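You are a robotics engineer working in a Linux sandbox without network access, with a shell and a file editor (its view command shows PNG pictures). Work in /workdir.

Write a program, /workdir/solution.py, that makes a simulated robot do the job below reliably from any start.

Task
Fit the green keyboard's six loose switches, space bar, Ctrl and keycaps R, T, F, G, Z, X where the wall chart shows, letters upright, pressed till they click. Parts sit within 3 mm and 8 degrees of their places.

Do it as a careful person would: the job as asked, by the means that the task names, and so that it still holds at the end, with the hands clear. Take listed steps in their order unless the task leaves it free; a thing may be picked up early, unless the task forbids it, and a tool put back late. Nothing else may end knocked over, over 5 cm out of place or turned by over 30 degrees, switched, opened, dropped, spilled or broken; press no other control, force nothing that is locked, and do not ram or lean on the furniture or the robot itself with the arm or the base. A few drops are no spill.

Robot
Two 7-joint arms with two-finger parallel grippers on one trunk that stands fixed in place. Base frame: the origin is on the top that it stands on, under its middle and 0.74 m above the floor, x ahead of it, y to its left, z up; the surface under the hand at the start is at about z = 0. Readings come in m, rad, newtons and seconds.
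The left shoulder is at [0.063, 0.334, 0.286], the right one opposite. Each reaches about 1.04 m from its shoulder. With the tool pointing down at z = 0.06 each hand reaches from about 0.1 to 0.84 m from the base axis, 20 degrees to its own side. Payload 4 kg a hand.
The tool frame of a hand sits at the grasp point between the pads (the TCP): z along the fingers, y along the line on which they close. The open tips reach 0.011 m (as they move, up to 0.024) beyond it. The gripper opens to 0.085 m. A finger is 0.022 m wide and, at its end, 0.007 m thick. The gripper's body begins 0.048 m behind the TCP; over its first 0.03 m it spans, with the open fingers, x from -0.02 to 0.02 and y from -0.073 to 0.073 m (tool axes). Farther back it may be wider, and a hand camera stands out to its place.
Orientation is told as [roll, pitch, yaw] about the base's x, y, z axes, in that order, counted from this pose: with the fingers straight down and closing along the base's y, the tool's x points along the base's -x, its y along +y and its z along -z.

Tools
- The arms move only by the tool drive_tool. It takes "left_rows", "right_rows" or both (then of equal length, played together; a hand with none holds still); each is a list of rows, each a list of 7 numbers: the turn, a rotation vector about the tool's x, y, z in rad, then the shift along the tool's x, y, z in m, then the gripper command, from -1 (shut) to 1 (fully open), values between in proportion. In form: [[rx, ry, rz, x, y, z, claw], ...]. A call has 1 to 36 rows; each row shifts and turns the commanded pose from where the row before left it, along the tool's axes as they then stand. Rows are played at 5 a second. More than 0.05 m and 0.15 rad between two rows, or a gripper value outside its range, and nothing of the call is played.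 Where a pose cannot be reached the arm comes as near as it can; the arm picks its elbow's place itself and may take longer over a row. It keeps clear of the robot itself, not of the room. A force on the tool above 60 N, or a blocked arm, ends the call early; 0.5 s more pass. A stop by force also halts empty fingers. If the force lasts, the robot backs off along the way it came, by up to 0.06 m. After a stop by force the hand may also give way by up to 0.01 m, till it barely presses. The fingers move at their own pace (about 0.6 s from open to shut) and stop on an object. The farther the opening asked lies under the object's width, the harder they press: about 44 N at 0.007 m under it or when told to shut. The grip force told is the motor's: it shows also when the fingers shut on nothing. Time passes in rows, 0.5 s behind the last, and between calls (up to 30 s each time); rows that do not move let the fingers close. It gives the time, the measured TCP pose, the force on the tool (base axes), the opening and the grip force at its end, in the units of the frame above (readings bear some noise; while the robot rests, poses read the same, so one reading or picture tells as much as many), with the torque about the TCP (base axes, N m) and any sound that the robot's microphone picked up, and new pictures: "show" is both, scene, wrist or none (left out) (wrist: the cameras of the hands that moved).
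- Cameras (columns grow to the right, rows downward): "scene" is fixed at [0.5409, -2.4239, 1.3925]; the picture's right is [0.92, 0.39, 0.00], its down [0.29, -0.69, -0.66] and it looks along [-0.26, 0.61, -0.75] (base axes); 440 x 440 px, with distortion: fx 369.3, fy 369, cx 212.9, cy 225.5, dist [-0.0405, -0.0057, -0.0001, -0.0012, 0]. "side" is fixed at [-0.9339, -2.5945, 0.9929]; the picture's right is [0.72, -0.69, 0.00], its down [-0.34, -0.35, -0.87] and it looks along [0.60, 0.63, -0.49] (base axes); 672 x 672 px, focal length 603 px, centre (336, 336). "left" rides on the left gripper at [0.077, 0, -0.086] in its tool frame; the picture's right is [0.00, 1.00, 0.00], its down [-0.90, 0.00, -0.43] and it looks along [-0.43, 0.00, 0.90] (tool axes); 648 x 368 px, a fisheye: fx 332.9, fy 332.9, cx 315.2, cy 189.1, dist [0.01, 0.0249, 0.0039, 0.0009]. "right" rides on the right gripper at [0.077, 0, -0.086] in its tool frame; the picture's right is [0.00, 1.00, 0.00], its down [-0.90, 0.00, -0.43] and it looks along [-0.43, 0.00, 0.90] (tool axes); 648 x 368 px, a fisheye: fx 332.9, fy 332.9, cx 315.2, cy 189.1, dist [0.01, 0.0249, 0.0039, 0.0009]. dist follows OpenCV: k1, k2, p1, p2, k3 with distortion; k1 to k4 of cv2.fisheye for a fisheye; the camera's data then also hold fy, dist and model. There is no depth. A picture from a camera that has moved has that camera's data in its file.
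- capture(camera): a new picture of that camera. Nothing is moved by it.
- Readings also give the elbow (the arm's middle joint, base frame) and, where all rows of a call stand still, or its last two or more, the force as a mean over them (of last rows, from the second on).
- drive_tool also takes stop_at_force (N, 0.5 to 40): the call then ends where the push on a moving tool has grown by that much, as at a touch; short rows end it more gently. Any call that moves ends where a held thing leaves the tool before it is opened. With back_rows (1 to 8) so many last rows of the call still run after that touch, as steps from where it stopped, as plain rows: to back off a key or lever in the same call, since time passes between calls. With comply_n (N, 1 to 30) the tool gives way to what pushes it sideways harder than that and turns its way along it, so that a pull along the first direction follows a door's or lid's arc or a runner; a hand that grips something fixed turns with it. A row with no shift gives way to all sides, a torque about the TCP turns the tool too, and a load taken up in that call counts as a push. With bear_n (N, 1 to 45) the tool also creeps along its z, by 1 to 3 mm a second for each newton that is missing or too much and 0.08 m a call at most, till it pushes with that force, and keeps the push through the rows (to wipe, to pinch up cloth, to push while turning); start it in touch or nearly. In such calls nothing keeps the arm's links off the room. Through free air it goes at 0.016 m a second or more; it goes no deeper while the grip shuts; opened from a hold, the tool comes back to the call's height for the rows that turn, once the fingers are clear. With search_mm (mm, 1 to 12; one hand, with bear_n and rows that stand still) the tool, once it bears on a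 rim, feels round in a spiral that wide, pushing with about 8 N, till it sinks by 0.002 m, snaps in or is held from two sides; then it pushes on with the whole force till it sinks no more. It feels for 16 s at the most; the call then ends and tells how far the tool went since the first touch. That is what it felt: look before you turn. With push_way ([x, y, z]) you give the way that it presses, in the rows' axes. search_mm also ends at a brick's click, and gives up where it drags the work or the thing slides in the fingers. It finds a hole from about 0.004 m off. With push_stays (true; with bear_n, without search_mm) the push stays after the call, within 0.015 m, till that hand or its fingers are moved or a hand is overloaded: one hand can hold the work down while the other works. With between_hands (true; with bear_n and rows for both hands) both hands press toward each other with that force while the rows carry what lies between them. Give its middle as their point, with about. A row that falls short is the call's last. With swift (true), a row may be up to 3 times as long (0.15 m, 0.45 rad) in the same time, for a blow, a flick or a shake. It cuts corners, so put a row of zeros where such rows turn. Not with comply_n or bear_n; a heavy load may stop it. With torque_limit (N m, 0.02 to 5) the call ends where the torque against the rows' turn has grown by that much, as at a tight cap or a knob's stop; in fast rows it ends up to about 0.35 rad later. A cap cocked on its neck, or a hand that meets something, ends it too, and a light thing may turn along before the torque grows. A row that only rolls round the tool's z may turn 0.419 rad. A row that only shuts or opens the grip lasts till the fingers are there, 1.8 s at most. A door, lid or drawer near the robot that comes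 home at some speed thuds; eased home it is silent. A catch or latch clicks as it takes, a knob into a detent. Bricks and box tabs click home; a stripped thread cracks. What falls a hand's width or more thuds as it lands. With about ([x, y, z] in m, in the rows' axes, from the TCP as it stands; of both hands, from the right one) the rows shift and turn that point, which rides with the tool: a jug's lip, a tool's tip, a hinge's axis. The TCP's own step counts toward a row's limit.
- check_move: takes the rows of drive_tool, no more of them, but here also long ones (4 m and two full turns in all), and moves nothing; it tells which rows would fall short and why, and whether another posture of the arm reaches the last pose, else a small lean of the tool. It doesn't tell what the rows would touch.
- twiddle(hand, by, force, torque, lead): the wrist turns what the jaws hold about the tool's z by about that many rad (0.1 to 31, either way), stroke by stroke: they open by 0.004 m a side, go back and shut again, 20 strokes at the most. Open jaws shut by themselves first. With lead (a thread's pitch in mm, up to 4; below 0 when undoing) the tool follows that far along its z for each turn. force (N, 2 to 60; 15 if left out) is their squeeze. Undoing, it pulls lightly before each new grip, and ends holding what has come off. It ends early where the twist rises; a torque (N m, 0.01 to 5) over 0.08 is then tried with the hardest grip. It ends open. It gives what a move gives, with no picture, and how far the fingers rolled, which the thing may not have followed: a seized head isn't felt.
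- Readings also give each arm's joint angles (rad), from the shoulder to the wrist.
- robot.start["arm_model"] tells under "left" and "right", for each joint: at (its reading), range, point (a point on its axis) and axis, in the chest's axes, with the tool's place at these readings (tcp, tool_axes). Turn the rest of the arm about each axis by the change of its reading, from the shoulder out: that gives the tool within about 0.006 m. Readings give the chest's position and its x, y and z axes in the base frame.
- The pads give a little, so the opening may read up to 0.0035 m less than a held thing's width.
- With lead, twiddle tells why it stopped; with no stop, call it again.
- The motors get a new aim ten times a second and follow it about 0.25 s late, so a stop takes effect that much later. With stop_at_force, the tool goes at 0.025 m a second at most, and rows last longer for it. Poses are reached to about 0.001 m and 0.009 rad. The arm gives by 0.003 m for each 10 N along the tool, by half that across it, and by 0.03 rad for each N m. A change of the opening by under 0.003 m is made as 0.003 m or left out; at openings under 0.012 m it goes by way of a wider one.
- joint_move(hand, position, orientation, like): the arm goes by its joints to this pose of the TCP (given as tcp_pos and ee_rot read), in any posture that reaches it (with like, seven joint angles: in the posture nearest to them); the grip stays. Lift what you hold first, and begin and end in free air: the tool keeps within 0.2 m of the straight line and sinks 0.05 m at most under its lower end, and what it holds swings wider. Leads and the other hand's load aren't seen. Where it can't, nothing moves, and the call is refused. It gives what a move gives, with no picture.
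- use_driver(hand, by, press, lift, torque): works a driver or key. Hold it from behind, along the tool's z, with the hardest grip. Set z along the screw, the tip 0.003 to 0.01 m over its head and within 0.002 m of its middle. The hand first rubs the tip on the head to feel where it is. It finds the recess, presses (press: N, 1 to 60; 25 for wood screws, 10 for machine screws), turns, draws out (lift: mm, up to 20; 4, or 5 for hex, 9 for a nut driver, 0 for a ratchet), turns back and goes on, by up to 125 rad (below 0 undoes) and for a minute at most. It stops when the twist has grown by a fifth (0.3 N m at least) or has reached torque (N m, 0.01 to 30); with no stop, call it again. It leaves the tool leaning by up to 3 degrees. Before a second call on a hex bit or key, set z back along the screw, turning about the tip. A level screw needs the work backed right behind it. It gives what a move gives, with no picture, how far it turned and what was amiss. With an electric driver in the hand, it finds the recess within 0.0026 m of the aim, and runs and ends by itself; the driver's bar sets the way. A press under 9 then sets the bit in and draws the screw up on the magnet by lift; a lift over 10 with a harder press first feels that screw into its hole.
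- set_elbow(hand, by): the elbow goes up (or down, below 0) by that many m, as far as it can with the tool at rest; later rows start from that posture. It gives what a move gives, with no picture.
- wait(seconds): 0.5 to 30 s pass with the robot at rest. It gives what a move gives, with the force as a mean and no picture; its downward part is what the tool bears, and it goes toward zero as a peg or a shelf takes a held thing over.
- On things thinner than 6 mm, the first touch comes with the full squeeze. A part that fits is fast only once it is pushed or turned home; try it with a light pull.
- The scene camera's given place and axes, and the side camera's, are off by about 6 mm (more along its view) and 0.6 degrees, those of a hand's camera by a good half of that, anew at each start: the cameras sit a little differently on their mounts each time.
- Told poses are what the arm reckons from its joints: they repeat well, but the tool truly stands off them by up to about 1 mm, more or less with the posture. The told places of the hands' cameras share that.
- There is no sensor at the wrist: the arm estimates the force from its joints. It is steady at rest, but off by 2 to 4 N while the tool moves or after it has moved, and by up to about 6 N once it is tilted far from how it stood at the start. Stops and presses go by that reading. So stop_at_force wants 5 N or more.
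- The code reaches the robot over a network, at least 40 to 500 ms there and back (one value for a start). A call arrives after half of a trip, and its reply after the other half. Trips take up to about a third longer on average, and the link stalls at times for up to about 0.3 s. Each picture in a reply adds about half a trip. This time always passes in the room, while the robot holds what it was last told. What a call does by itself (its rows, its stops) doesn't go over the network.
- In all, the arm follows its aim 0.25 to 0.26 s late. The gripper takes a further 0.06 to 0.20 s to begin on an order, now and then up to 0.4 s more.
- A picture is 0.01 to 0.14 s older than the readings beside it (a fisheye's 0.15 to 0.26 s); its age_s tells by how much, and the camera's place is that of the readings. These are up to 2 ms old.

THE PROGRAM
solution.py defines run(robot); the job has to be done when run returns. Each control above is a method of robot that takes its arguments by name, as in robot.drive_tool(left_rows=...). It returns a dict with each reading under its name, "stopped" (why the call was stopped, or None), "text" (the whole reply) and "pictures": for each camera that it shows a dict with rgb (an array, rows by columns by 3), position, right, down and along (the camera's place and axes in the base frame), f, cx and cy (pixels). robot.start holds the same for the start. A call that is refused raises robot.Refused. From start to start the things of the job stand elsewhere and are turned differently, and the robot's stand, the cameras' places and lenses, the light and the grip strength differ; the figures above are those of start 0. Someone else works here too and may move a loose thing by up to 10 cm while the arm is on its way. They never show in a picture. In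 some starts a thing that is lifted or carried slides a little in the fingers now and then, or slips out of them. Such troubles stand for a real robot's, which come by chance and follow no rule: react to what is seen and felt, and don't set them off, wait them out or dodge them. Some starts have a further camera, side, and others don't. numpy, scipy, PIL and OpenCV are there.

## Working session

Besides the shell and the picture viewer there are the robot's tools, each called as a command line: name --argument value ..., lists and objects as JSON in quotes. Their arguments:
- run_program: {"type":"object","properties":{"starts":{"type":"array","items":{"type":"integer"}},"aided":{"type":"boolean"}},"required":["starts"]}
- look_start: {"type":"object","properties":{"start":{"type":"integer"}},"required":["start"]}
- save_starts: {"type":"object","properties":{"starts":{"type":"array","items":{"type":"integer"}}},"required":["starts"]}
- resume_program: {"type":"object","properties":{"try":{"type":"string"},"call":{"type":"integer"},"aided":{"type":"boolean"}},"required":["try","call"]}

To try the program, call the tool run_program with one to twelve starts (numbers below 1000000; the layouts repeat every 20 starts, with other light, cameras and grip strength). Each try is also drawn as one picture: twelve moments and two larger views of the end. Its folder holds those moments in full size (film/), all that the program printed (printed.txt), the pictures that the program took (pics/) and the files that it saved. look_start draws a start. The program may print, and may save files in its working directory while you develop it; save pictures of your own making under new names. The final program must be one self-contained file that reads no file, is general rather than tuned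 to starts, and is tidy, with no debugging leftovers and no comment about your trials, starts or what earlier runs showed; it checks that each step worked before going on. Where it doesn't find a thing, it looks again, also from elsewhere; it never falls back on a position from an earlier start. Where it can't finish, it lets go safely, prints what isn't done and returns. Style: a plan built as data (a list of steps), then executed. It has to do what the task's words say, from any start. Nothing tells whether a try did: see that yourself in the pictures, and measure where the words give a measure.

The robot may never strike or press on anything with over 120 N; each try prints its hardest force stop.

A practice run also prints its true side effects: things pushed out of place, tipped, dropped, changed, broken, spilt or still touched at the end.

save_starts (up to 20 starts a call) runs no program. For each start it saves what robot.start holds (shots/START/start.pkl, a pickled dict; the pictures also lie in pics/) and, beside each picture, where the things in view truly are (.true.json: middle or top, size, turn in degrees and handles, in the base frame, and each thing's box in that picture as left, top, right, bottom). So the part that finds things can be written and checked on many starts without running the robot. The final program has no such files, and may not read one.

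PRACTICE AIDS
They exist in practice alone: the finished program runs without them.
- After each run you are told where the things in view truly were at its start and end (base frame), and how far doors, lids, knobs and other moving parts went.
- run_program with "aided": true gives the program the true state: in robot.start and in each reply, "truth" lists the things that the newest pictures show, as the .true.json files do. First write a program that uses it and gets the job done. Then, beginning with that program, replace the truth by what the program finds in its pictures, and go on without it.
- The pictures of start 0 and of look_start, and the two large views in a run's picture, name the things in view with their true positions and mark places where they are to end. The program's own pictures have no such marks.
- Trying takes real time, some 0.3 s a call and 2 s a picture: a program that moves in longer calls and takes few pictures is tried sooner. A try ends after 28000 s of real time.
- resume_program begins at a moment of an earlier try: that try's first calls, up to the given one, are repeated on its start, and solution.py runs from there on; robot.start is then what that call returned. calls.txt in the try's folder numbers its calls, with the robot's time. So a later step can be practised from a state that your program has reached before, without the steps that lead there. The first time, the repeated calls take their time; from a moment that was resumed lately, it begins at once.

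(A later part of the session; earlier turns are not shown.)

```bash
cd /workdir && cat src/b_keyboard.py
```

```text
# ---------------------------------------------------------------- picture tools

def brightness(rgb):
    return np.log(rgb[..., 0] + 0.5 * rgb[..., 1] + 12)


def redness(rgb):
    return np.log(rgb[..., 0] + 10) - np.log(rgb[..., 1] + 10)


def contrast(values, seen, size, limit):
    """Values less their surroundings within `size` pixels; zero where unseen."""
    seen = seen.astype(np.float32)
    level = cv2.GaussianBlur(values * seen, (0, 0), size) / (cv2.GaussianBlur(seen, (0, 0), size) + 1e-6)
    return np.clip(values - level, -limit, limit) * seen


def mosaic(views, points, slant=1.3):
    """Colours at the points, each from the nearest view that sees it steeply enough."""
    rgb = np.zeros(points.shape, np.float32)
    best = np.full(points.shape[:-1], slant)
    for view in views:
        rays = points - view.place
        steep = np.hypot(rays[..., 0], rays[..., 1]) / -rays[..., 2]
        better = (steep < best) & view.shows(points)
        rgb[better], best[better] = view.sample(points)[better], steep[better]
    return rgb, best < slant


def find_edges(view, points, normals, reach, feature):
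    """Along each normal: the offset at which the feature rises most, and how steeply."""
    step, pad = 0.1 * MM, 8
    offsets = np.arange(-round(reach / step) - pad, round(reach / step) + pad + 1) * step
    line = points[:, None] + offsets[None, :, None] * normals[:, None]
    sideways = np.cross(normals, UP)[:, None] * 0.5 * MM
    profile = sum(feature(view.sample(line + k * sideways)) for k in (-1, 0, 1)) / 3
    rise = ndimage.gaussian_filter1d(profile, 3, axis=1, order=1)[:, pad - 1:1 - pad]
    peak, each = rise[:, 1:-1].argmax(1) + 1, np.arange(len(points))
    before, top, after = (rise[each, peak + k] for k in (-1, 0, 1))
    fraction = np.clip(0.5 * (before - after) / np.minimum(before - 2 * top + after, -1e-9), -1, 1)
    is_peak = (top >= before) & (top >= after) & (top > 0)
    return offsets[pad - 1:][peak] + step * fraction, np.where(is_peak, top, 0)


def outline(half_length, half_width, per_side):
    """Points along the sides of a rectangle, and the outward normals there."""
    points, normals = [], []
    for normal in np.array([[1.0, 0, 0], [-1, 0, 0], [0, 1, 0], [0, -1, 0]]):
        out, span = (half_length, half_width) if normal[0] else (half_width, half_length)
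        for s in np.linspace(-1, 1, per_side) * (span - 2.5 * MM):
            points.append(normal * out + s * np.cross(normal, UP))
            normals.append(normal)
    return np.array(points), np.array(normals)


def rigid_step(arms, normals, offsets, scale):
    """Small shift, turn and growth that move points by the offsets along their normals."""
    design = np.column_stack([normals[:, :2], np.cross(arms, normals)[:, 2], np.ones(len(arms))])
    prior = np.diag([0.01, 0.01, 1e-4, 0.5])
    fit = least_squares(lambda x: np.concatenate([design @ x - offsets, prior @ x]), np.zeros(4),
                        loss="cauchy", f_scale=scale, x_scale=[MM, MM, 0.02, MM])
    return fit.x, fit.fun[:len(arms)]


# ---------------------------------------------------------------- the keyboard

PITCH = 19.05 * MM
LAYOUT = ("Esc 1 2 3 4 5 6 7 8 9 0 - = Back:2 Home",
          "Tab:1.5 Q W E R T Y U I O P [ ] \\:1.5 PgUp",
          "Caps:1.75 A S D F G H J K L ; ' Enter:2.25 PgDn",
          "Shift:2.25 Z X C V B N M , . / RShift:1.75 Up End",
          "Ctrl:1.25 Sys:1.25 Alt:1.25 Space:6.25 RAlt Fn RCtrl Left Down Right")


def key_places():
    """Each key's middle in the keyboard's frame: x away from the typist, y to the left."""
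    places = {}
    for row, text in enumerate(LAYOUT):
        left = 8.0
        for name, _, width in (word.partition(":") for word in text.split()):
            width = float(width or 1)
            places[name] = np.array([2 - row, left - width / 2, 0]) * PITCH
            left -= width
    return places


KEYS = key_places()
SOCKET_HALF = 6.64 * MM
HOUSING_HALF = 6.45 * MM
RIM_INNER = np.array([2, 7.5]) * PITCH + 10.3 * MM
RIM_OUTER = RIM_INNER + 5.9 * MM
# Heights: of the plate over the table, and of the rest over the plate.
PLATE, RIM, HOUSING, STEM, CAP_TOP = 13.9 * MM, 5.9 * MM, 5.6 * MM, 9.2 * MM, 19.0 * MM


class Keyboard:
    """Where the keyboard is and what is fitted to it."""

    def __init__(self):
        self.centre, self.yaw = np.array([0.0, 0.0, PLATE]), 0.0
        self.sockets = {name for name, place in KEYS.items() if place[1] < -1.7 * PITCH}
        self.caps = set("QWEASD")

    def to_base(self, points):
        return points @ spin(self.yaw).T + self.centre

    def to_own(self, points):
        return (points - self.centre) @ spin(self.yaw)

    def key(self, name, height=0.0):
        return self.to_base(KEYS[name] + height * UP)

    def covers(self, point, margin=0.0):
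        return bool(np.all(np.abs(self.to_own(point)[:2]) < RIM_OUTER + margin))

    def bare_stems(self):
        return sorted(set(KEYS) - self.sockets - self.caps)

    def patterns(self, step):
        """Expected look at three heights: (height, feature, its limit, pattern)."""
        grid = patch(np.zeros(3), 0, RIM_OUTER[1] + 5 * MM, RIM_OUTER[0] + 5 * MM, step)[..., :2]

        def squares(names, half):
            return sum(np.all(np.abs(grid - KEYS[n][:2]) < half, -1) for n in names) * np.float32(1)

        rim = np.all(np.abs(grid) < RIM_OUTER, -1) & np.any(np.abs(grid) > RIM_INNER, -1)
        layers = ((0.0, brightness, 0.5, -squares(self.sockets, SOCKET_HALF)),
                  (RIM, brightness, 0.5, 0.7 * squares(set(KEYS) - self.sockets, HOUSING_HALF) - rim),
                  (STEM - MM, redness, 0.3, 3 * squares(self.bare_stems(), 2.2 * MM)))
        whole = np.ones(grid.shape[:2])
        return [(height, feature, limit, contrast(pattern.astype(np.float32), whole, 6 * MM / step, 9))
                for height, feature, limit, pattern in layers]

    def match(self, views, middle, reach, yaws, step=1.25 * MM):
        """Best fit of the pattern around a point: (contrast, centre, yaw)."""
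        layers = self.patterns(step)
        size = reach + float(np.hypot(*RIM_OUTER)) + 10 * MM
        images = []
        for height, feature, limit, _ in layers:
            rgb, seen = mosaic(views, patch(at_height(middle, self.centre[2] + height), 0, size, size, step))
            images.append(contrast(feature(rgb), seen, 6 * MM / step, limit))
        rows, columns = layers[0][3].shape
        spare, half = round(reach / step), len(seen) // 2
        best = (-np.inf,)
        for yaw in yaws:
            warp = cv2.getRotationMatrix2D((half, half), -np.degrees(yaw), 1)
            warp[:, 2] += np.array([columns // 2, rows // 2]) + spare - half
            turned = [cv2.warpAffine(image, warp, (columns + 2 * spare, rows + 2 * spare))
                      for image in images + [seen.astype(np.float32)]]
            score = sum(cv2.matchTemplate(image, layer[3], cv2.TM_CCORR)
                        for image, layer in zip(turned, layers))
            _, top, _, (column, row) = cv2.minMaxLoc(score)
            if top > best[0]:
                shown = turned[-1][row:row + rows, column:column + columns]
                energy = sum((layer[3] ** 2 * shown).sum() for layer in layers)
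                shift = spin(yaw) @ [(spare - row) * step, (spare - column) * step, 0]
                best = (top, top / (energy + 300), at_height(middle, self.centre[2]) + shift, yaw)
        return best[1:]

    def socket_edges(self, view, reach):
        """Rims of the empty sockets in a view: own points, own normals, offsets found."""
        ring, outward = outline(SOCKET_HALF, SOCKET_HALF, 3)
        points = np.concatenate([KEYS[name] + ring for name in sorted(self.sockets)])
        normals = np.tile(outward, (len(self.sockets), 1))
        placed = self.to_base(points)
        offsets, rise = find_edges(view, placed, normals @ spin(self.yaw).T, reach,
                                   lambda rgb: np.sqrt(rgb[..., 0] + 5))
        rays = placed - view.place
        good = view.shows(placed) & (rise > 0.04) & (np.hypot(*rays[:, :2].T) < -1.2 * rays[:, 2])
        return points[good], normals[good], offsets[good]

    def stem_offsets(self, view, reach):
        """Red stems in a view, in the same form as socket_edges."""
        points, normals, offsets = [], [], []
        for name in self.bare_stems():
            middle = self.key(name, STEM - 1.5 * MM)
            grid = patch(middle, self.yaw, reach + 3 * MM, reach + 3 * MM, 0.3 * MM)
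            if apart(middle, view.place) > view.place[2] - middle[2] or not view.shows(grid).all():
                continue
            red = redness(view.sample(grid))
            red = cv2.GaussianBlur(red - np.median(red), (0, 0), 1.5)
            if red.max() > 0.3:
                weight = np.maximum(red - 0.4 * red.max(), 0)
                found = (grid * weight[..., None]).sum((0, 1)) / weight.sum()
                points += [KEYS[name]] * 2
                normals += [[1.0, 0, 0], [0, 1.0, 0]]
                offsets += list(self.to_own(found)[:2] - KEYS[name][:2])
        return np.reshape(points, (-1, 3)), np.reshape(normals, (-1, 3)), np.array(offsets)

    def refine(self, view, marks, reaches=(4 * MM, 2 * MM, 1.2 * MM)):
        """Fit the pose to socket_edges or stem_offsets; tells whether enough of them agree."""
        for reach in reaches:
            points, normals, offsets = marks(view, reach)
            if len(points) < 12:
                return False
            (dx, dy, turn, _), misfit = rigid_step(points, normals, offsets, reach / 6)
            self.centre = self.to_base(np.array([dx, dy, 0]))
            self.yaw += turn
        return bool(np.mean(np.abs(misfit) < 0.6 * MM) > 0.6)


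def calibrate(views, keyboard):
    """Find how the camera sits on its mount from views of the sockets; sets the keyboard's pose."""
    def measure(view, reach):
        points, normals, offsets = keyboard.socket_edges(view, reach)
        found = keyboard.to_base(points + offsets[:, None] * normals)
        pixels = view.project(found)
        along = view.project(found + np.cross(normals, UP) @ spin(keyboard.yaw).T * 1e-4) - pixels
        return points, pixels, along[:, ::-1] * [1, -1] / np.linalg.norm(along, axis=1)[:, None]

    def misfit(x):
        keyboard.centre, keyboard.yaw = x[6:9], x[9]
        return np.concatenate([((view.correct(x[:6]).project(keyboard.to_base(points)) - pixels) * across).sum(1)
                               for view, (points, pixels, across) in zip(views, marks)])

    x = np.array([*np.zeros(6), *keyboard.centre, keyboard.yaw])
    marks = []
    for view in views:
        _, keyboard.centre, keyboard.yaw = keyboard.match([view], x[6:9], 20 * MM, x[9] + np.arange(-2, 3) * 0.02)
        keyboard.refine(view, keyboard.socket_edges)
        marks.append(measure(view, 1.5 * MM))
    for _ in range(3):
        x = least_squares(misfit, x, loss="cauchy", f_scale=0.5, x_scale=MM).x
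        left = misfit(x)
        marks = [measure(view, 1.0 * MM) for view in views]
    if len(left) < 60 * len(views) or np.median(np.abs(left)) > 0.5:
        raise Trouble("the camera's views of the sockets do not agree")
    return x[:6]
```

```bash
cd /workdir && cat src/f_job.py
```

```text
# ---------------------------------------------------------------- the job

SHOULDER = np.array([0.063, -0.334, 0.286])
CHART_POSES = ((0.44, 0.06, 0.39), (0.44, -0.06, 0.42), (0.44, 0.18, 0.36), (0.36, 0.06, 0.44))
SURVEY_PLACES = ((0.41, -0.2), (0.25, -0.2), (0.25, 0.17), (0.41, 0.17))
SURVEY_HEIGHT = 0.16
# Over the empty sockets: the fingertips' place, and the turn.
CALIBRATION_POSES = (((0.04, 0.03, 0.09), (0, 0, 0)), ((0, 0, 0.035), (0.5, 0, 0)), ((0, 0, 0.035), (0, 0.3, 0)),
                     ((0.02, 0, 0.035), (0, -0.3, 0)), ((0, 0, 0.035), (-0.8, 0, 0)),
                     ((0, 0, 0.035), (-2.0, 0, 0)), ((0, 0, 0.035), (-3.0, 0, 0)))
OVERHEAD = np.array([55 * MM, 0, 0])         # from a point to the fingertips, with the camera above the point
TRIES = 5


def wrist_allows(point, yaw):
    """Whether the right wrist has that yaw in its range at a point."""
    return -5.7 < yaw - np.arctan2(*(point - SHOULDER)[1::-1]) < -0.3


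def face_of(kind):
    return "switch" if kind in COLOURS else kind


@dataclass
class Hold:
    """A part in the jaws: its pose relative to the hand, and the grasp that took it."""
    kind: str
    top: np.ndarray
    yaw: float
    grasp: Grasp


class Job:
    def __init__(self, robot):
        self.robot, self.arm = robot, Arm(robot, "right")
        self.keyboard = Keyboard()
        self.chart, self.tints, self.hold = {}, None, None
        self.loose = []

    # ------------------------------------------------------------ getting ready

    def park_left_hand(self):
        left = Arm(self.robot, "left")
        left.set_jaws(0)
        yaw = 1.0 + 0.4 * left.read("joint angles")[6]
        left.play(left.rows(np.array([0.3, left.tip[1], 0.33])) + left.rows(np.array([0.2, 0.6, 0.33]), yaw))

    def read_chart(self):
        self.arm.set_jaws(0)
        for place in CHART_POSES:
            self.chart = read_chart(self.arm.look(self.arm.rows(np.array(place), (0, -1.4, 0))), self.keyboard.sockets)
            if self.chart:
                return
        raise Trouble("the wall chart is not made out")

    def survey(self):
        self.arm.set_jaws(0)
        return [self.arm.look(self.arm.travel(at_height(place, SURVEY_HEIGHT), 0, SURVEY_HEIGHT))
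                for place in SURVEY_PLACES]

    def find_keyboard(self, views):
        """Find the keyboard in some views, then look at it from above."""
        arm, keyboard = self.arm, self.keyboard
        _, centre, yaw = keyboard.match(views, np.array([0.3, 0.05, 0]), 0.25, np.arange(-0.6, 0.61, 0.06))
        view = arm.look(arm.travel(centre + spin(yaw) @ [0.03, 0, 0.13], yaw))
        score, centre, yaw = keyboard.match([view], centre, 0.05, yaw + np.arange(-5, 6) * 0.02)
        note('kb', score, mm(centre), yaw)
        if score < 0.12:
            raise Trouble("the keyboard is not found")
        keyboard.centre, keyboard.yaw = centre, yaw

    def study_table(self):
        arm, keyboard = self.arm, self.keyboard
        overview = self.survey()
        self.tints = table_tints(overview)
        self.find_keyboard(overview)
        views = [arm.look(arm.rows(keyboard.to_base(np.add(place, [0, -0.09, 0])), np.add(turn, [keyboard.yaw, 0, 0])))
                 for place, turn in CALIBRATION_POSES]
        arm.mount_error = calibrate(views, keyboard)
        self.note_parts([view.correct(arm.mount_error) for view in overview])

    # ------------------------------------------------------------ finding parts

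    def note_parts(self, views):
        seen = []
        for view in views:
            seen += spot_small_parts(view, 14 * MM, lambda point: not self.keyboard.covers(point), self.tints)
            seen += spot_green_parts(view, KEYCAP.height, self.keyboard, self.tints)
        self.loose = []
        for part in sorted(seen, key=lambda part: -part.score):
            if all(apart(part.top, other.top) > 9 * MM for other in self.loose):
                self.loose.append(part)
        note('loose', ' '.join(part.kind for part in self.loose))

    def look_down_on(self, point):
        """A close view with the camera above a point."""
        self.arm.set_jaws(9 * MM)
        for yaw in (0.0, -0.6, -1.2):
            tip = at_height(point + spin(yaw) @ OVERHEAD, CARRY_HEIGHT)
            if wrist_allows(tip, yaw):
                break
        return self.arm.look(self.arm.travel(tip, yaw))

    def recognise(self, view, part, reach):
        """The same part in another view, or None."""
        if part.kind == "Space":
            found = fit_outline(view, part, greenness, (reach, 2 * MM, 1.5 * MM))
        else:
            found = identify(view, part.top, [face_of(part.kind)], reach, part.yaw, 0.6)
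        return found if is_sure(found) else None

    def find(self, kind):
        """Look closely at a loose part of a kind; gives the part and what is around it."""
        for attempt in range(2):
            if attempt:
                self.note_parts(self.survey())
            alike = [part for part in self.loose if face_of(part.kind) == face_of(kind)]
            while alike:
                guess = min(alike, key=lambda part: (part.kind != kind, part.top[0]))
                view = self.look_down_on(guess.top)
                part = self.recognise(view, guess, 5 * MM)
                note(' seen', guess.kind, part and (part.kind, round(part.score, 2)))
                self.loose = [other for other in self.loose if other is not guess] + [part] * bool(part)
                alike = [other for other in alike if other is not guess]
                if part and part.kind == kind:
                    return part, self.surroundings(view, part)
        raise Trouble(f"no loose {kind} is to be seen")

    def surroundings(self, view, part):
        """Boxes for what is near a part; also sets the part's height by what it stands on."""
        tray = find_tray(view, part.top)
        floor = TRAY_FLOOR if tray else 0.0
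        part.top = view.on_level(part.top, floor + SHAPES[part.kind].height)
        square = tray.yaw if tray else self.keyboard.yaw
        if part.kind in COLOURS:
            part.yaw = square + wrap(part.yaw - square, np.pi / 2)
        near = spot_small_parts(view, floor + 10 * MM, lambda point: 9 * MM < apart(point, part.top) < 0.06, self.tints)
        boxes = [box for other in near for box in part_box(other)]
        return boxes + (tray_walls(tray) if tray else []) + [Box(floor * UP, 0, (9, 9))], square

    # ------------------------------------------------------------ picking up

    def grasp_yaws(self, part, key):
        """Yaws of the hand that suit both the part and its place, best first."""
        quarters = {"Space": (-1, 1, -3), "Ctrl": (-2, -1, 0, -3)}.get(part.kind, (0, -1, -2, -3))
        yaws = []
        for quarter in quarters:
            turn = quarter * np.pi / 2
            if wrist_allows(self.keyboard.key(key), self.keyboard.yaw + turn) or part.kind == "Space":
                yaws += [yaw for yaw in wrap(part.yaw + turn) - np.array([0, 2 * np.pi]) if wrist_allows(part.top, yaw)]
        if not yaws:
            raise Trouble(f"the wrist cannot turn to the {part.kind}")
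        return yaws[:2]

    def touch(self, top):
        """Feel for the height of a part's top with the fingertips."""
        self.arm.move(top + 2.5 * MM * UP, step=0.01, rest=0)
        self.arm.move(top - 2.5 * MM * UP, step=2 * MM)
        return self.arm.tip[2]

    def pick_up(self, kind, key):
        arm = self.arm
        part, (boxes, square) = self.find(kind)
        poses = plan_grasp(part, self.grasp_yaws(part, key), boxes, square)
        view = arm.look(arm.travel(part.top + 30 * MM * UP, poses[0].turn[0]))
        again = self.recognise(view, part, 3 * MM) if kind != "Space" else part
        if not again:
            raise Trouble(f"the {kind} is no longer where it was")
        height = self.touch(again.top)
        if abs(height - part.top[2]) > 1.9 * MM:
            raise Trouble(f"the {kind} is not felt where it was seen")
        shift = (view.on_level(again.top, height) if kind != "Space" else at_height(part.top, height)) - part.top
        note(' pick', kind, 'seen-shift', mm(shift), 'turn', np.degrees(poses[0].turn - [part.yaw, 0, 0]).round(), 'clear', mm([pose.clearance(boxes) for pose in poses]))
        poses = [replace(pose, tip=pose.tip + shift, top=pose.top + shift) for pose in poses]
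        self.close_on(poses)
        self.hold = Hold(kind, arm.axes.T @ (poses[-1].top - arm.tip), part.yaw - poses[0].turn[0], poses[-1])
        self.loose = [other for other in self.loose if other is not part]
        arm.move(poses[-1].tip + 8 * MM * UP, step=4 * MM, rest=0)

    def close_on(self, poses):
        """Go in through the poses of a grasp and squeeze; checks that the part is between the jaws."""
        arm, entry, grasp = self.arm, poses[0], poses[-1]
        start = entry.tip - (entry.top[2] - entry.tip[2] + 3 * MM) * attitude(*entry.turn)[:, 2]
        arm.move(start + 2 * MM * UP, rest=0)
        arm.set_jaws(entry.opening)
        arm.move(start + 2 * MM * UP, entry.turn, rest=2)
        arm.settle(start)
        clear = arm.lower_to(entry.tip)
        note('  in', mm(arm.axes.T @ (arm.tip - entry.tip)), arm.read("contact_force")[2])
        if clear:
            arm.jaws(entry.opening - 3 * MM, 2)
        if clear and grasp is not entry:
            arm.move(at_height(grasp.tip, entry.tip[2]), [grasp.turn[0], *entry.turn[1:]], step=MM, rest=0)
            arm.move(at_height(grasp.tip, entry.tip[2]), grasp.turn, rest=0)
            clear = arm.lower_to(grasp.tip)
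            note('  in2', mm(arm.axes.T @ (arm.tip - grasp.tip)), arm.read("contact_force")[2], mm(arm.opening))
        if not clear:
            raise Trouble("something is in the fingers' way")
        arm.jaws(grasp.width - 3 * MM, 3)
        note('  shut', mm(arm.axes.T @ (arm.tip - grasp.tip)), mm(arm.opening), arm.read("grip_force"))
        if abs(arm.opening - grasp.width) > 1.5 * MM or arm.read("grip_force") < 8:
            raise Trouble("the jaws did not close on the part")

    # ------------------------------------------------------------ fitting

    def sight_keyboard(self, tip_of, yaw_of, marks):
        """Go to a pose given relative to the keyboard and measure the keyboard from there."""
        arm, keyboard = self.arm, self.keyboard
        for attempt in range(3):
            view = arm.look(arm.travel(tip_of(), yaw_of()))
            score, centre, _ = keyboard.match([view], keyboard.centre, 0.11, [keyboard.yaw])
            before = keyboard.centre
            if score > 0.1 and apart(centre, keyboard.centre) < 5 * MM and keyboard.refine(view, marks):
                note('  kb', round(score, 2), mm(keyboard.centre - before)[:2])
                return view
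            note('  kb lost', round(score, 2), mm(centre - before))
            self.find_keyboard([arm.look(arm.travel(keyboard.to_base(np.array([0.03, 0, 0.18])), keyboard.yaw))])
        raise Trouble("the keyboard cannot be measured")

    def measure_hold(self, view):
        """Update where the part sits in the jaws."""
        hold = self.hold
        part = Part(hold.kind, view.tip + view.tool_axes @ hold.top, view.yaw + hold.yaw)
        if hold.kind in COLOURS:
            part = fit_outline(view, part, paleness, (3 * MM, MM, MM))
        elif hold.kind == "Space":
            part = fit_outline(view, part, greenness, (3 * MM, 1.5 * MM))
        else:
            part = identify(view, part.top, [hold.kind], 4 * MM, part.yaw, 0.3)
        top = view.tool_axes.T @ (part.top - view.tip)
        note('  hold', mm(hold.top), mm(top), round(part.score, 2), round(wrap(part.yaw - view.yaw - hold.yaw), 3))
        if hold.kind != "Space":
            if part.score < 0.55:
                raise Trouble(f"the {hold.kind} is not seen in the jaws")
            hold.top = top

    def bring_over(self, key, marks):
        """Carry the part over its key; gives the hand's yaw there and the way from the tips to the part's top."""
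        keyboard, hold = self.keyboard, self.hold
        period = np.pi if hold.kind == "Space" else 2 * np.pi
        turn = wrap(-hold.yaw + period / 2 - 0.5, period) - period / 2 + 0.5
        view = self.sight_keyboard(lambda: at_height(keyboard.key(key), CARRY_HEIGHT), lambda: keyboard.yaw + turn, marks)
        self.measure_hold(view)
        return keyboard.yaw + turn, attitude(keyboard.yaw + turn) @ hold.top

    def let_go(self):
        self.arm.jaws(self.hold.grasp.width + 4 * MM)
        self.hold = None
        self.arm.move(self.arm.aim + 12 * MM * UP, step=5 * MM, rest=0)

    def insert_switch(self, key):
        """Tap the held switch on the plate, each time where the socket most likely is, until it sinks in."""
        arm, keyboard = self.arm, self.keyboard
        for attempt in range(2):
            yaw, lead = self.bring_over(key, keyboard.socket_edges)
            tip = keyboard.key(key, SWITCH.height) - lead
            places = patch(np.zeros(3), 0, 2 * MM, 2 * MM, 0.1 * MM)
            likely = 1 / (1 + (np.linalg.norm(places, axis=-1) / (0.6 * MM)) ** 2) ** 2
            arm.move(tip + 4 * MM * UP, yaw, step=0.015, rest=0)
            target, slack, plate, out = np.array([1.5, 1.5, 0]) * MM, np.zeros(3), 0.0, []
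            for tap in range(20):
                over = tip + target + slack + plate * UP
                arm.play(arm.rows(at_height(arm.aim, over[2] + MM)) + arm.rows(over + 1.5 * MM * UP)
                         + arm.rows(over - 1.8 * MM * UP, step=1.2 * MM))
                landed = arm.tip - tip
                out.append(' '.join(map(str, mm(landed))))
                if tap and landed[2] < plate - 0.75 * MM:
                    note('  sunk', tap, '|'.join(out))
                    return self.let_go()
                plate = max(plate, landed[2]) if tap else landed[2]
                slack = np.clip(slack + 0.6 * at_height(target - landed, 0), -MM, MM)
                likely[np.all(np.abs(places - landed)[..., :2] < 0.25 * MM, -1)] *= 0.15
                target = places.reshape(-1, 3)[cv2.blur(likely, (5, 5)).argmax()]
            note('  not sunk', '|'.join(out))
        raise Trouble(f"the switch does not sink into the socket of {key}")

    def set_keycap(self, key):
        """Let the held keycap down onto its stem, the fingers staying above the keycaps around it."""
        arm, keyboard = self.arm, self.keyboard
        yaw, lead = self.bring_over(key, keyboard.stem_offsets)
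        tip = keyboard.key(key, CAP_TOP + MM) - lead
        if key in LETTERS:
            tip[2] = keyboard.centre[2] + CAP_TOP + 0.7 * MM
        arm.move(tip + 6 * MM * UP, yaw, step=0.015, rest=0)
        arm.settle(tip + 2 * MM * UP)
        arm.move(tip, step=MM)
        note('  set', mm(arm.tip - tip), arm.read("contact_force")[2])
        self.let_go()

    def inspect(self, kind, key):
        """Whether the part is seen on its key, upright and in place."""
        keyboard = self.keyboard
        self.arm.set_jaws(0)
        marks = keyboard.socket_edges if kind in COLOURS else keyboard.stem_offsets
        view = self.sight_keyboard(lambda: at_height(keyboard.to_base(KEYS[key] + OVERHEAD), CARRY_HEIGHT),
                                   lambda: keyboard.yaw, marks)
        place = Part(kind, keyboard.key(key, HOUSING + MM if kind in COLOURS else CAP_TOP), keyboard.yaw)
        part = self.recognise(view, place, 3 * MM)
        note('  on key', part and (part.kind, round(part.score, 2), mm(keyboard.to_own(part.top) - KEYS[key])[:2].tolist(), round(np.degrees(part.yaw - place.yaw), 1)))
        return kind == "Space" or bool(part) and apart(part.top, place.top) < 2 * MM and abs(wrap(part.yaw - place.yaw)) < 0.14

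    def press(self, kind, key):
        """Press with the shut fingers, which stay off the neighbours, until the part snaps in."""
        arm, keyboard = self.arm, self.keyboard
        crosswise = kind in COLOURS or key in ("Space", "Ctrl", "X")
        aside = {"Home": (0, 1), "R": (2, 0), "T": (2, 0), "F": (-2, 0), "G": (-2, 0), "Z": (-2, 0), "X": (0, -2)}
        above, seated = (STEM + 4 * MM, HOUSING) if kind in COLOURS else (CAP_TOP + 4 * MM, CAP_TOP - 3 * MM)
        tip = keyboard.to_base(KEYS[key] + [*np.multiply(aside.get(key, (0, 0)), MM), above])
        arm.set_jaws(0)
        arm.play(arm.travel(tip + 5 * MM * UP, keyboard.yaw - crosswise * np.pi / 2), 0)
        arm.settle(tip)
        arm.heard = ""
        out = []
        for overtravel in np.array([2, 5, 7, 9, 11, 13]) * MM:
            arm.move(at_height(tip, keyboard.centre[2] + seated - overtravel), step=2 * MM)
            out.append((float(mm(arm.tip[2] - keyboard.centre[2])), float(arm.read("contact_force")[2])))
            if "snap" in arm.heard:
                break
        note('  press', arm.heard, out)
        arm.move(tip, step=4 * MM, rest=0)
        if "snap" not in arm.heard:
            raise Trouble(f"{key} did not click home")

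    def fit(self, kind, key):
        self.pick_up(kind, key)
        if kind in COLOURS:
            self.insert_switch(key)
            self.keyboard.sockets.discard(key)
        else:
            self.set_keycap(key)
            self.keyboard.caps.add(key)
        if not self.inspect(kind, key):
            raise Trouble(f"the {kind} does not sit on {key}")
        self.press(kind, key)
```

```bash
cd /workdir && cat src/c_parts.py src/e_grasps.py
```

```text
# ---------------------------------------------------------------- loose parts

def arc(x, y, rx, ry, start, end):
    angles = np.radians(np.linspace(start, end, 16))
    return list(zip(x + rx * np.cos(angles), y + ry * np.sin(angles)))


# Strokes of the legends in mm from the middle of a keycap's top: to the right, upward.
LEGENDS = {
    "R": [[(-2.3, -2.1), (-2.3, 4.1), *arc(0.6, 2.55, 1.6, 1.55, 90, -90), (-2.3, 1.0)],
          [(0.3, 1.0), (2.3, -2.1)]],
    "T": [[(-2.9, 4.4), (2.7, 4.4)], [(-0.1, 4.4), (-0.1, -2.3)]],
    "F": [[(-2.0, -2.2), (-2.0, 4.3), (2.3, 4.3)], [(-2.0, 0.9), (2.1, 0.9)]],
    "G": [[*arc(-0.5, 1.15, 2.5, 2.6, 35, 325), (1.9, 0.9), (-0.2, 0.9)]],
    "Z": [[(-2.6, 4.3), (2.1, 4.3), (-2.7, -2.0), (2.3, -2.0)]],
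    "X": [[(-2.3, 4.4), (2.3, -2.0)], [(2.1, 4.4), (-2.5, -2.0)]],
    "Ctrl": [arc(-3.5, 0.1, 1.9, 2.2, 40, 320), [(0.0, 2.0), (0.0, -2.1), (0.9, -2.1)],
             [(-0.7, 1.0), (0.9, 1.0)], [(2.2, -2.2), (2.2, 1.0), (3.6, 1.0)], [(5.0, 2.7), (5.0, -2.2)]],
}
LETTERS = "RTFGZX"
COLOURS = ("red", "brown")
SWITCH_COUNT = 6
TRAY_FLOOR = 4 * MM
LETTER_SCORE = 0.82


@dataclass(frozen=True)
class Shape:
    """A part's body: half sizes (away from the typist, along the row) at its top and its foot."""
    top: tuple
    foot: tuple
    depth: float                             # from top to foot
    height: float                            # from top to what it stands on
    grip: tuple = ()                         # least and most that the fingers reach down its side


SWITCH = Shape((HOUSING_HALF, HOUSING_HALF), (HOUSING_HALF, HOUSING_HALF), 4.2 * MM, 10.8 * MM, (2.6 * MM, 2.9 * MM))
KEYCAP = Shape((6.4 * MM, 6.4 * MM), (8.15 * MM, 8.15 * MM), 9.6 * MM, 9.6 * MM, (3.2 * MM, 4.2 * MM))
SHAPES = {**dict.fromkeys(COLOURS, SWITCH), **dict.fromkeys(LETTERS, KEYCAP),
          "Ctrl": replace(KEYCAP, top=(6.4 * MM, 8.8 * MM), foot=(8.15 * MM, 10.55 * MM), grip=(3 * MM, 6 * MM)),
          "Space": replace(KEYCAP, top=(6.4 * MM, 56.4 * MM), foot=(8.15 * MM, 58.15 * MM), grip=(3 * MM, 6 * MM)),
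          "tray": Shape((39.2 * MM, 57 * MM), (36.2 * MM, 54 * MM), 18 * MM, 18 * MM)}


@dataclass
class Part:
    """A part as seen: the middle of its top, and the way that its legend's top points."""
    kind: str
    top: np.ndarray
    yaw: float
    score: float = 1.0


def is_sure(part):
    return part.score >= {"Ctrl": 0.66, "Space": 0.5, "red": 0.5, "brown": 0.5}.get(part.kind, LETTER_SCORE)


def blueness(rgb):
    return np.log(rgb[..., 2] + 6) - np.log(rgb[..., 0] + 6)


def greenness(rgb):
    return -redness(rgb)


def paleness(rgb):
    return np.sqrt(0.5 * rgb[..., 1] + rgb[..., 2] + 4)


def unit_rows(rows):
    rows = rows - rows.mean(-1, keepdims=True)
    return rows / (np.linalg.norm(rows, axis=-1, keepdims=True) + 1e-9)


class Face:
    """The pattern on a part's top, to be matched at any place and turn."""

    STEP = 0.4 * MM
    YAWS = np.radians(np.arange(-180, 180, 6))

    def __init__(self, kind):
        size = 201                           # the drawing has ten pixels to the mm
        drawing = np.zeros((size, size), np.float32)
        if kind in LEGENDS:
            for stroke in LEGENDS[kind]:
                cv2.polylines(drawing, [np.int32(np.rint(np.array(stroke) * [10, -10])) + 100], False, 1, 11)
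            drawing *= 1 if kind == "Ctrl" else -1
            self.radius = 6.8 * MM if kind == "Ctrl" else 6 * MM
        else:
            drawing[36:165, 36:165] = 1
            cv2.circle(drawing, (100, 100), 20, 0.4, -1)
            self.radius = 9 * MM
        drawing = cv2.GaussianBlur(drawing, (0, 0), 4)
        grid = patch(np.zeros(3), 0, self.radius, self.radius, self.STEP)
        self.disc = np.linalg.norm(grid, axis=-1) <= self.radius
        self.points = grid[self.disc]

        def look(yaw):
            own = self.points @ spin(yaw)
            return ndimage.map_coordinates(drawing, 100 - own[:, :2].T / (0.1 * MM), order=1)

        self.upright = unit_rows(look(0))
        self.turned = unit_rows(np.array([look(yaw) for yaw in self.YAWS])).astype(np.float32)

    def search(self, view, point, reach, around=0.0, within=np.pi):
        """Best match near a point: (score, middle, yaw)."""
        grid = patch(point, 0, self.radius + reach, self.radius + reach, self.STEP)
        windows = np.lib.stride_tricks.sliding_window_view(paleness(view.sample(grid)), self.disc.shape)
        allowed = np.abs(wrap(self.YAWS - around)) <= within
        scores = unit_rows(windows[:, :, self.disc]) @ self.turned[allowed].T
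        row, column, turn = np.unravel_index(scores.argmax(), scores.shape)
        half = len(self.disc) // 2
        return float(scores.max()), grid[row + half, column + half], self.YAWS[allowed][turn]

    def polish(self, view, point, yaw):
        def misfit(x):
            points = point + [x[0] * MM, x[1] * MM, 0] + self.points @ spin(yaw + 0.2 * x[2]).T
            return unit_rows(paleness(view.sample(points[None]))[0].astype(float)) - self.upright

        def slopes(x):
            return np.column_stack([(misfit(x + d) - misfit(x - d)) / 0.3 for d in 0.15 * np.eye(3)])

        fit = least_squares(misfit, np.zeros(3), slopes, bounds=(-1, 1), max_nfev=8)
        return 1 - fit.cost, point + [fit.x[0] * MM, fit.x[1] * MM, 0], yaw + 0.2 * fit.x[2]


FACES = {kind: Face(kind) for kind in (*LEGENDS, "switch")}


def stem_tint(view, top):
    """How much redder the mark on a pale top is than the top, and how much darker in red."""
    around = np.median(view.sample(patch(top, 0, 5 * MM, 5 * MM, 0.5 * MM)), axis=(0, 1))
    mark = view.sample(patch(top + 2.5 * MM * UP, 0, 2.4 * MM, 2.4 * MM, 0.3 * MM)).reshape(-1, 3)
    change = np.log(mark + 4) - np.log(around + 4)
    tint = change[:, 0] - change[:, 1]
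    reddest = tint >= np.percentile(tint, 80)
    return float(tint[reddest].mean()), float(-change[reddest, 0].mean())


def identify(view, point, faces, reach=3 * MM, around=0.0, within=np.pi):
    """The part whose top matches best near a point."""
    found = {face: FACES[face].search(view, point, reach, around, within) for face in faces}
    kind = max(found, key=lambda face: found[face][0])
    score, top, yaw = FACES[kind].polish(view, *found[kind][1:])
    if kind == "switch":
        tint, darkening = stem_tint(view, top)
        kind = "red" if tint - darkening > 0.35 else "brown"
        score *= tint > 0.25 and -0.4 < darkening / tint < 2.6
    return Part(kind, top, float(yaw), float(score))


def fit_outline(view, part, feature, reaches, sides=(0, 1, 2, 3)):
    """Fit a part's pose to its silhouette; its score becomes the share of edge that agrees."""
    shape = SHAPES[part.kind]
    upper, outward = outline(*shape.top, 9)
    lower = outline(*shape.foot, 9)[0] - shape.depth * UP
    chosen = np.isin(np.arange(len(upper)) // 9, sides)
    top, yaw, score = part.top, part.yaw, 0.0
    for reach in reaches:
        eye = (view.place - top) @ spin(yaw)
        out = [((ring - eye) * outward).sum(1) / (eye[2] - ring[:, 2]) for ring in (upper, lower)]
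        ring = np.where((out[0] > out[1])[:, None], upper, lower)
        points, normals = ring @ spin(yaw).T + top, outward @ spin(yaw).T
        offsets, rise = find_edges(view, points, -normals, reach, feature)
        good = chosen & (rise > 0.15 * rise[chosen].max())
        good &= view.shows(points) | (part.kind != 'tray')
        if good.sum() < 6:
            return Part(part.kind, top, yaw, 0.0)
        (dx, dy, turn, _), misfit = rigid_step(ring[good], outward[good], -offsets[good], 0.2 * MM)
        top, yaw = top + spin(yaw) @ [dx, dy, 0], yaw + turn
        score = np.sum(np.abs(misfit) < 0.6 * MM) / chosen.sum()
    return Part(part.kind, top, yaw, float(score))


def table_patch(view, z, step):
    """What a view shows of a level plane around it: points, colours, where seen."""
    height = view.place[2] - z
    middle = at_height(view.place + 0.4 * height * view.axes[:, 2], z)
    points = patch(middle, 0, 1.1 * height, 1.1 * height, step)
    return (points, *mosaic([view], points, 1.2))


def table_tints(views):
    """The table's colour, as the medians of blueness and greenness."""
    rgb = np.concatenate([view.rgb[view.free > 0] for view in views])
    return float(np.median(blueness(rgb))), float(np.median(greenness(rgb)))


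def spot_small_parts(view, z, wanted, tints):
    """Switches and letter keycaps (pale tops with a dark mark) at the wanted points of a plane."""
    step = 0.7 * MM
    points, rgb, seen = table_patch(view, z, step)
    light = np.log(0.5 * rgb[..., 1] + rgb[..., 2] + 10)
    ring = np.hypot(*np.mgrid[-8:9, -8:9]) * step
    ring = ((ring > 4.2 * MM) & (ring < 5.6 * MM)).astype(np.float32)
    ring /= ring.sum()
    mark = cv2.filter2D(light, -1, ring) - cv2.GaussianBlur(light, (0, 0), 2 * MM / step)
    pale = cv2.filter2D(blueness(rgb), -1, ring) - tints[0]
    inside = cv2.erode(seen.astype(np.uint8), np.ones((17, 17), np.uint8)) > 0
    peaks = inside & (mark == ndimage.maximum_filter(mark, 11)) & (mark > 0.17) & (pale > 0.2) & (pale < 0.9)
    parts = []
    for point in filter(wanted, points[peaks]):
        part = identify(view, point, LETTERS, 2.4 * MM)
        if part.score < LETTER_SCORE:
            part = identify(view, point, ["switch"])
        if is_sure(part):
            parts.append(part)
    return parts


def spot_green_parts(view, z, keyboard, tints):
    """The space bar and the Ctrl keycap, by their colour and size."""
    step = 0.7 * MM
    points, rgb, seen = table_patch(view, z - 3 * MM, step)
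    green = cv2.GaussianBlur(greenness(rgb), (0, 0), 1.5) > tints[1] + 0.3
    green &= seen & np.any(np.abs(keyboard.to_own(points)[..., :2]) > RIM_OUTER + 4 * MM, -1)
    green = cv2.morphologyEx(green.astype(np.uint8), cv2.MORPH_CLOSE, np.ones((5, 5), np.uint8))
    green = cv2.morphologyEx(green, cv2.MORPH_OPEN, np.ones((5, 5), np.uint8))
    parts = []
    for contour in cv2.findContours(green, cv2.RETR_EXTERNAL, cv2.CHAIN_APPROX_NONE)[0]:
        (x, y), size, angle = cv2.minAreaRect(np.float32(points[contour[:, 0, 1], contour[:, 0, 0], :2] / MM))
        yaw = np.radians(angle) + (np.pi / 2 if size[0] > size[1] else 0)
        top, width, length = np.array([x * MM, y * MM, z]), min(size), max(size)
        if 11 < width < 28 and 104 < length < 130:
            parts.append(fit_outline(view, Part("Space", top, yaw), greenness, (4 * MM, 2 * MM, 1.5 * MM)))
        elif 11 < width < 28 and 16 < length < 32:
            parts.append(identify(view, top, ["Ctrl"], 4 * MM))
    return [part for part in parts if is_sure(part)]


def find_tray(view, point):
    """The tray that a point lies in, by its rim against the table; None if there is none."""
    step, shape = 1.0 * MM, SHAPES["tray"]
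    half = np.array(shape.top)
    beyond = (np.abs(patch(np.zeros(3), 0, half[1] + 4 * MM, half[0] + 4 * MM, step)[..., :2]) - half).max(-1)
    ring = np.float32(np.where(np.abs(beyond) < 3.5 * MM, -np.sign(beyond.round(6)), 0))
    best = (-np.inf,)
    for yaw in np.radians(np.arange(-90, 90, 3)):
        points = patch(at_height(point, shape.height), yaw, 2 * half[1], 2 * half[0], step)
        rgb, seen = mosaic([view], points)
        image = contrast(blueness(rgb), seen, 5, 0.12)
        _, score, _, (column, row) = cv2.minMaxLoc(cv2.matchTemplate(image, ring, cv2.TM_CCORR))
        if score > best[0]:
            best = (score, points[row + len(ring) // 2, column + ring.shape[1] // 2], yaw)
    tray = fit_outline(view, Part("tray", *best[1:]), blueness, (2.5 * MM, 1.5 * MM))
    rim, outward = (values @ spin(tray.yaw).T for values in outline(*half, 15))
    inside, outside = (tray.top + rim + side * 2.5 * MM * outward for side in (-1, 1))
    seen = view.shows(inside) & view.shows(outside)
    inside, outside = (blueness(view.sample(points[None]))[0][seen] for points in (inside, outside))
    return tray if seen.mean() > 0.5 and np.mean(inside > outside + 0.08) > 0.8 else None


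# ---------------------------------------------------------------- grasps

PAD_HALF = 11 * MM
# A finger's underside: how far out from the pad's face, how far up from the tip.
FINGER = np.array([(0, 0), (3.6, 0), (7.3, 0), (7.3, 3), (7.3, 6), (10, 6), (13, 6), (13, 12)]) * MM
JAW_PLAY = 1.8 * MM
CAGE_DEPTH = 1.8 * MM


@dataclass
class Box:
    """Something that the fingers have to keep clear of."""
    top: np.ndarray
    yaw: float
    half: tuple

    def clearance(self, points):
        own = (points - self.top) @ spin(self.yaw)
        return np.maximum((np.abs(own[..., :2]) - self.half).max(-1), own[..., 2] + 0.7 * MM)


def part_box(part):
    stem = (STEM - HOUSING) * UP if part.kind in COLOURS else 0
    return [Box(part.top, part.yaw, SHAPES[part.kind].foot), Box(part.top + stem, part.yaw, (2 * MM, 2 * MM))]


def tray_walls(tray):
    length, width = SHAPES["tray"].foot
    return [Box(tray.top + spin(tray.yaw) @ np.multiply(side, shift), tray.yaw, half) for side in (-1, 1)
            for shift, half in (([length + 0.01, 0, 0], (0.01, width + 0.02)),
                                ([0, width + 0.01, 0], (length + 0.02, 0.01)))]


@dataclass
class Grasp:
    tip: np.ndarray
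    turn: np.ndarray
    top: np.ndarray                          # of the part
    width: float                             # of the part between the jaws
    opening: float                           # on the way in

    def clearance(self, boxes):
        own = np.array([[x, side * (self.opening / 2 + out), -up] for x in np.linspace(-PAD_HALF, PAD_HALF, 11)
                        for side in (-1, 1) for out, up in FINGER])
        points = self.tip + own @ attitude(*self.turn).T
        return min((box.clearance(points).min() for box in boxes), default=1.0)


def width_across(part, yaw):
    """The part's width between jaws at a yaw that is square to it."""
    return 2 * SHAPES[part.kind].foot[int(abs(np.cos(yaw - part.yaw)) > 0.7)]


def rolled_grasp(part, yaw, roll, depth, offset):
    """A grasp from above with the higher finger `depth` down the part's side."""
    width, axes = width_across(part, yaw), attitude(yaw, 0, roll)
    rise = width * abs(np.sin(roll))
    slant = (depth + rise) * np.tan(roll)
    tip = part.top + axes @ [offset, -slant / 2, depth + rise / 2]
    opening = width * np.cos(roll) + abs(slant) + 2 * JAW_PLAY
    return Grasp(tip, np.array([yaw, 0, roll]), part.top, width, opening)


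def plan_grasp(part, yaws, boxes, square):
    """The poses of the way in, the last being the one to squeeze at; early yaws are preferred.

    A part too near a wall is first caged by its top edges and drawn clear, turning to the yaw `square`.
    """
    shallowest, deepest = SHAPES[part.kind].grip
    turn = wrap(square - part.yaw, np.pi / 2)

    def room(grasp):
        return min(grasp.clearance(boxes), 1.2 * MM) / MM

    options = []
    for (order, yaw), offset in product(enumerate(yaws), np.array([0, 2.5, -2.5, 5, -5]) * MM):
        cost = 1.5 * order + 0.15 * abs(offset) / MM
        for depth in (shallowest, deepest):
            grasp = rolled_grasp(part, yaw, 0.0, depth, offset)
            options.append((4 * room(grasp) + 0.8 * depth / MM - cost, [grasp]))
        for side in (-1, 1):
            entry = max((rolled_grasp(part, yaw, side * roll, CAGE_DEPTH, offset) for roll in (0, 0.07, 0.12, 0.17)),
                        key=room)
            for way in np.arange(4, 13, 2) * MM:
                moved = replace(part, top=part.top - side * way * spin(yaw + turn)[:, 1], yaw=part.yaw + turn)
                grasp = rolled_grasp(moved, yaw + turn, 0.0, deepest, offset)
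                merit = 2 * room(entry) + 2 * min(room(entry), 0) + 2 * room(grasp) + 2 * min(room(grasp), 0)
                options.append((merit + 0.8 * deepest / MM - cost - 2.5 - 0.05 * way / MM, [entry, grasp]))
    return max(options, key=lambda option: option[0])[1]
```

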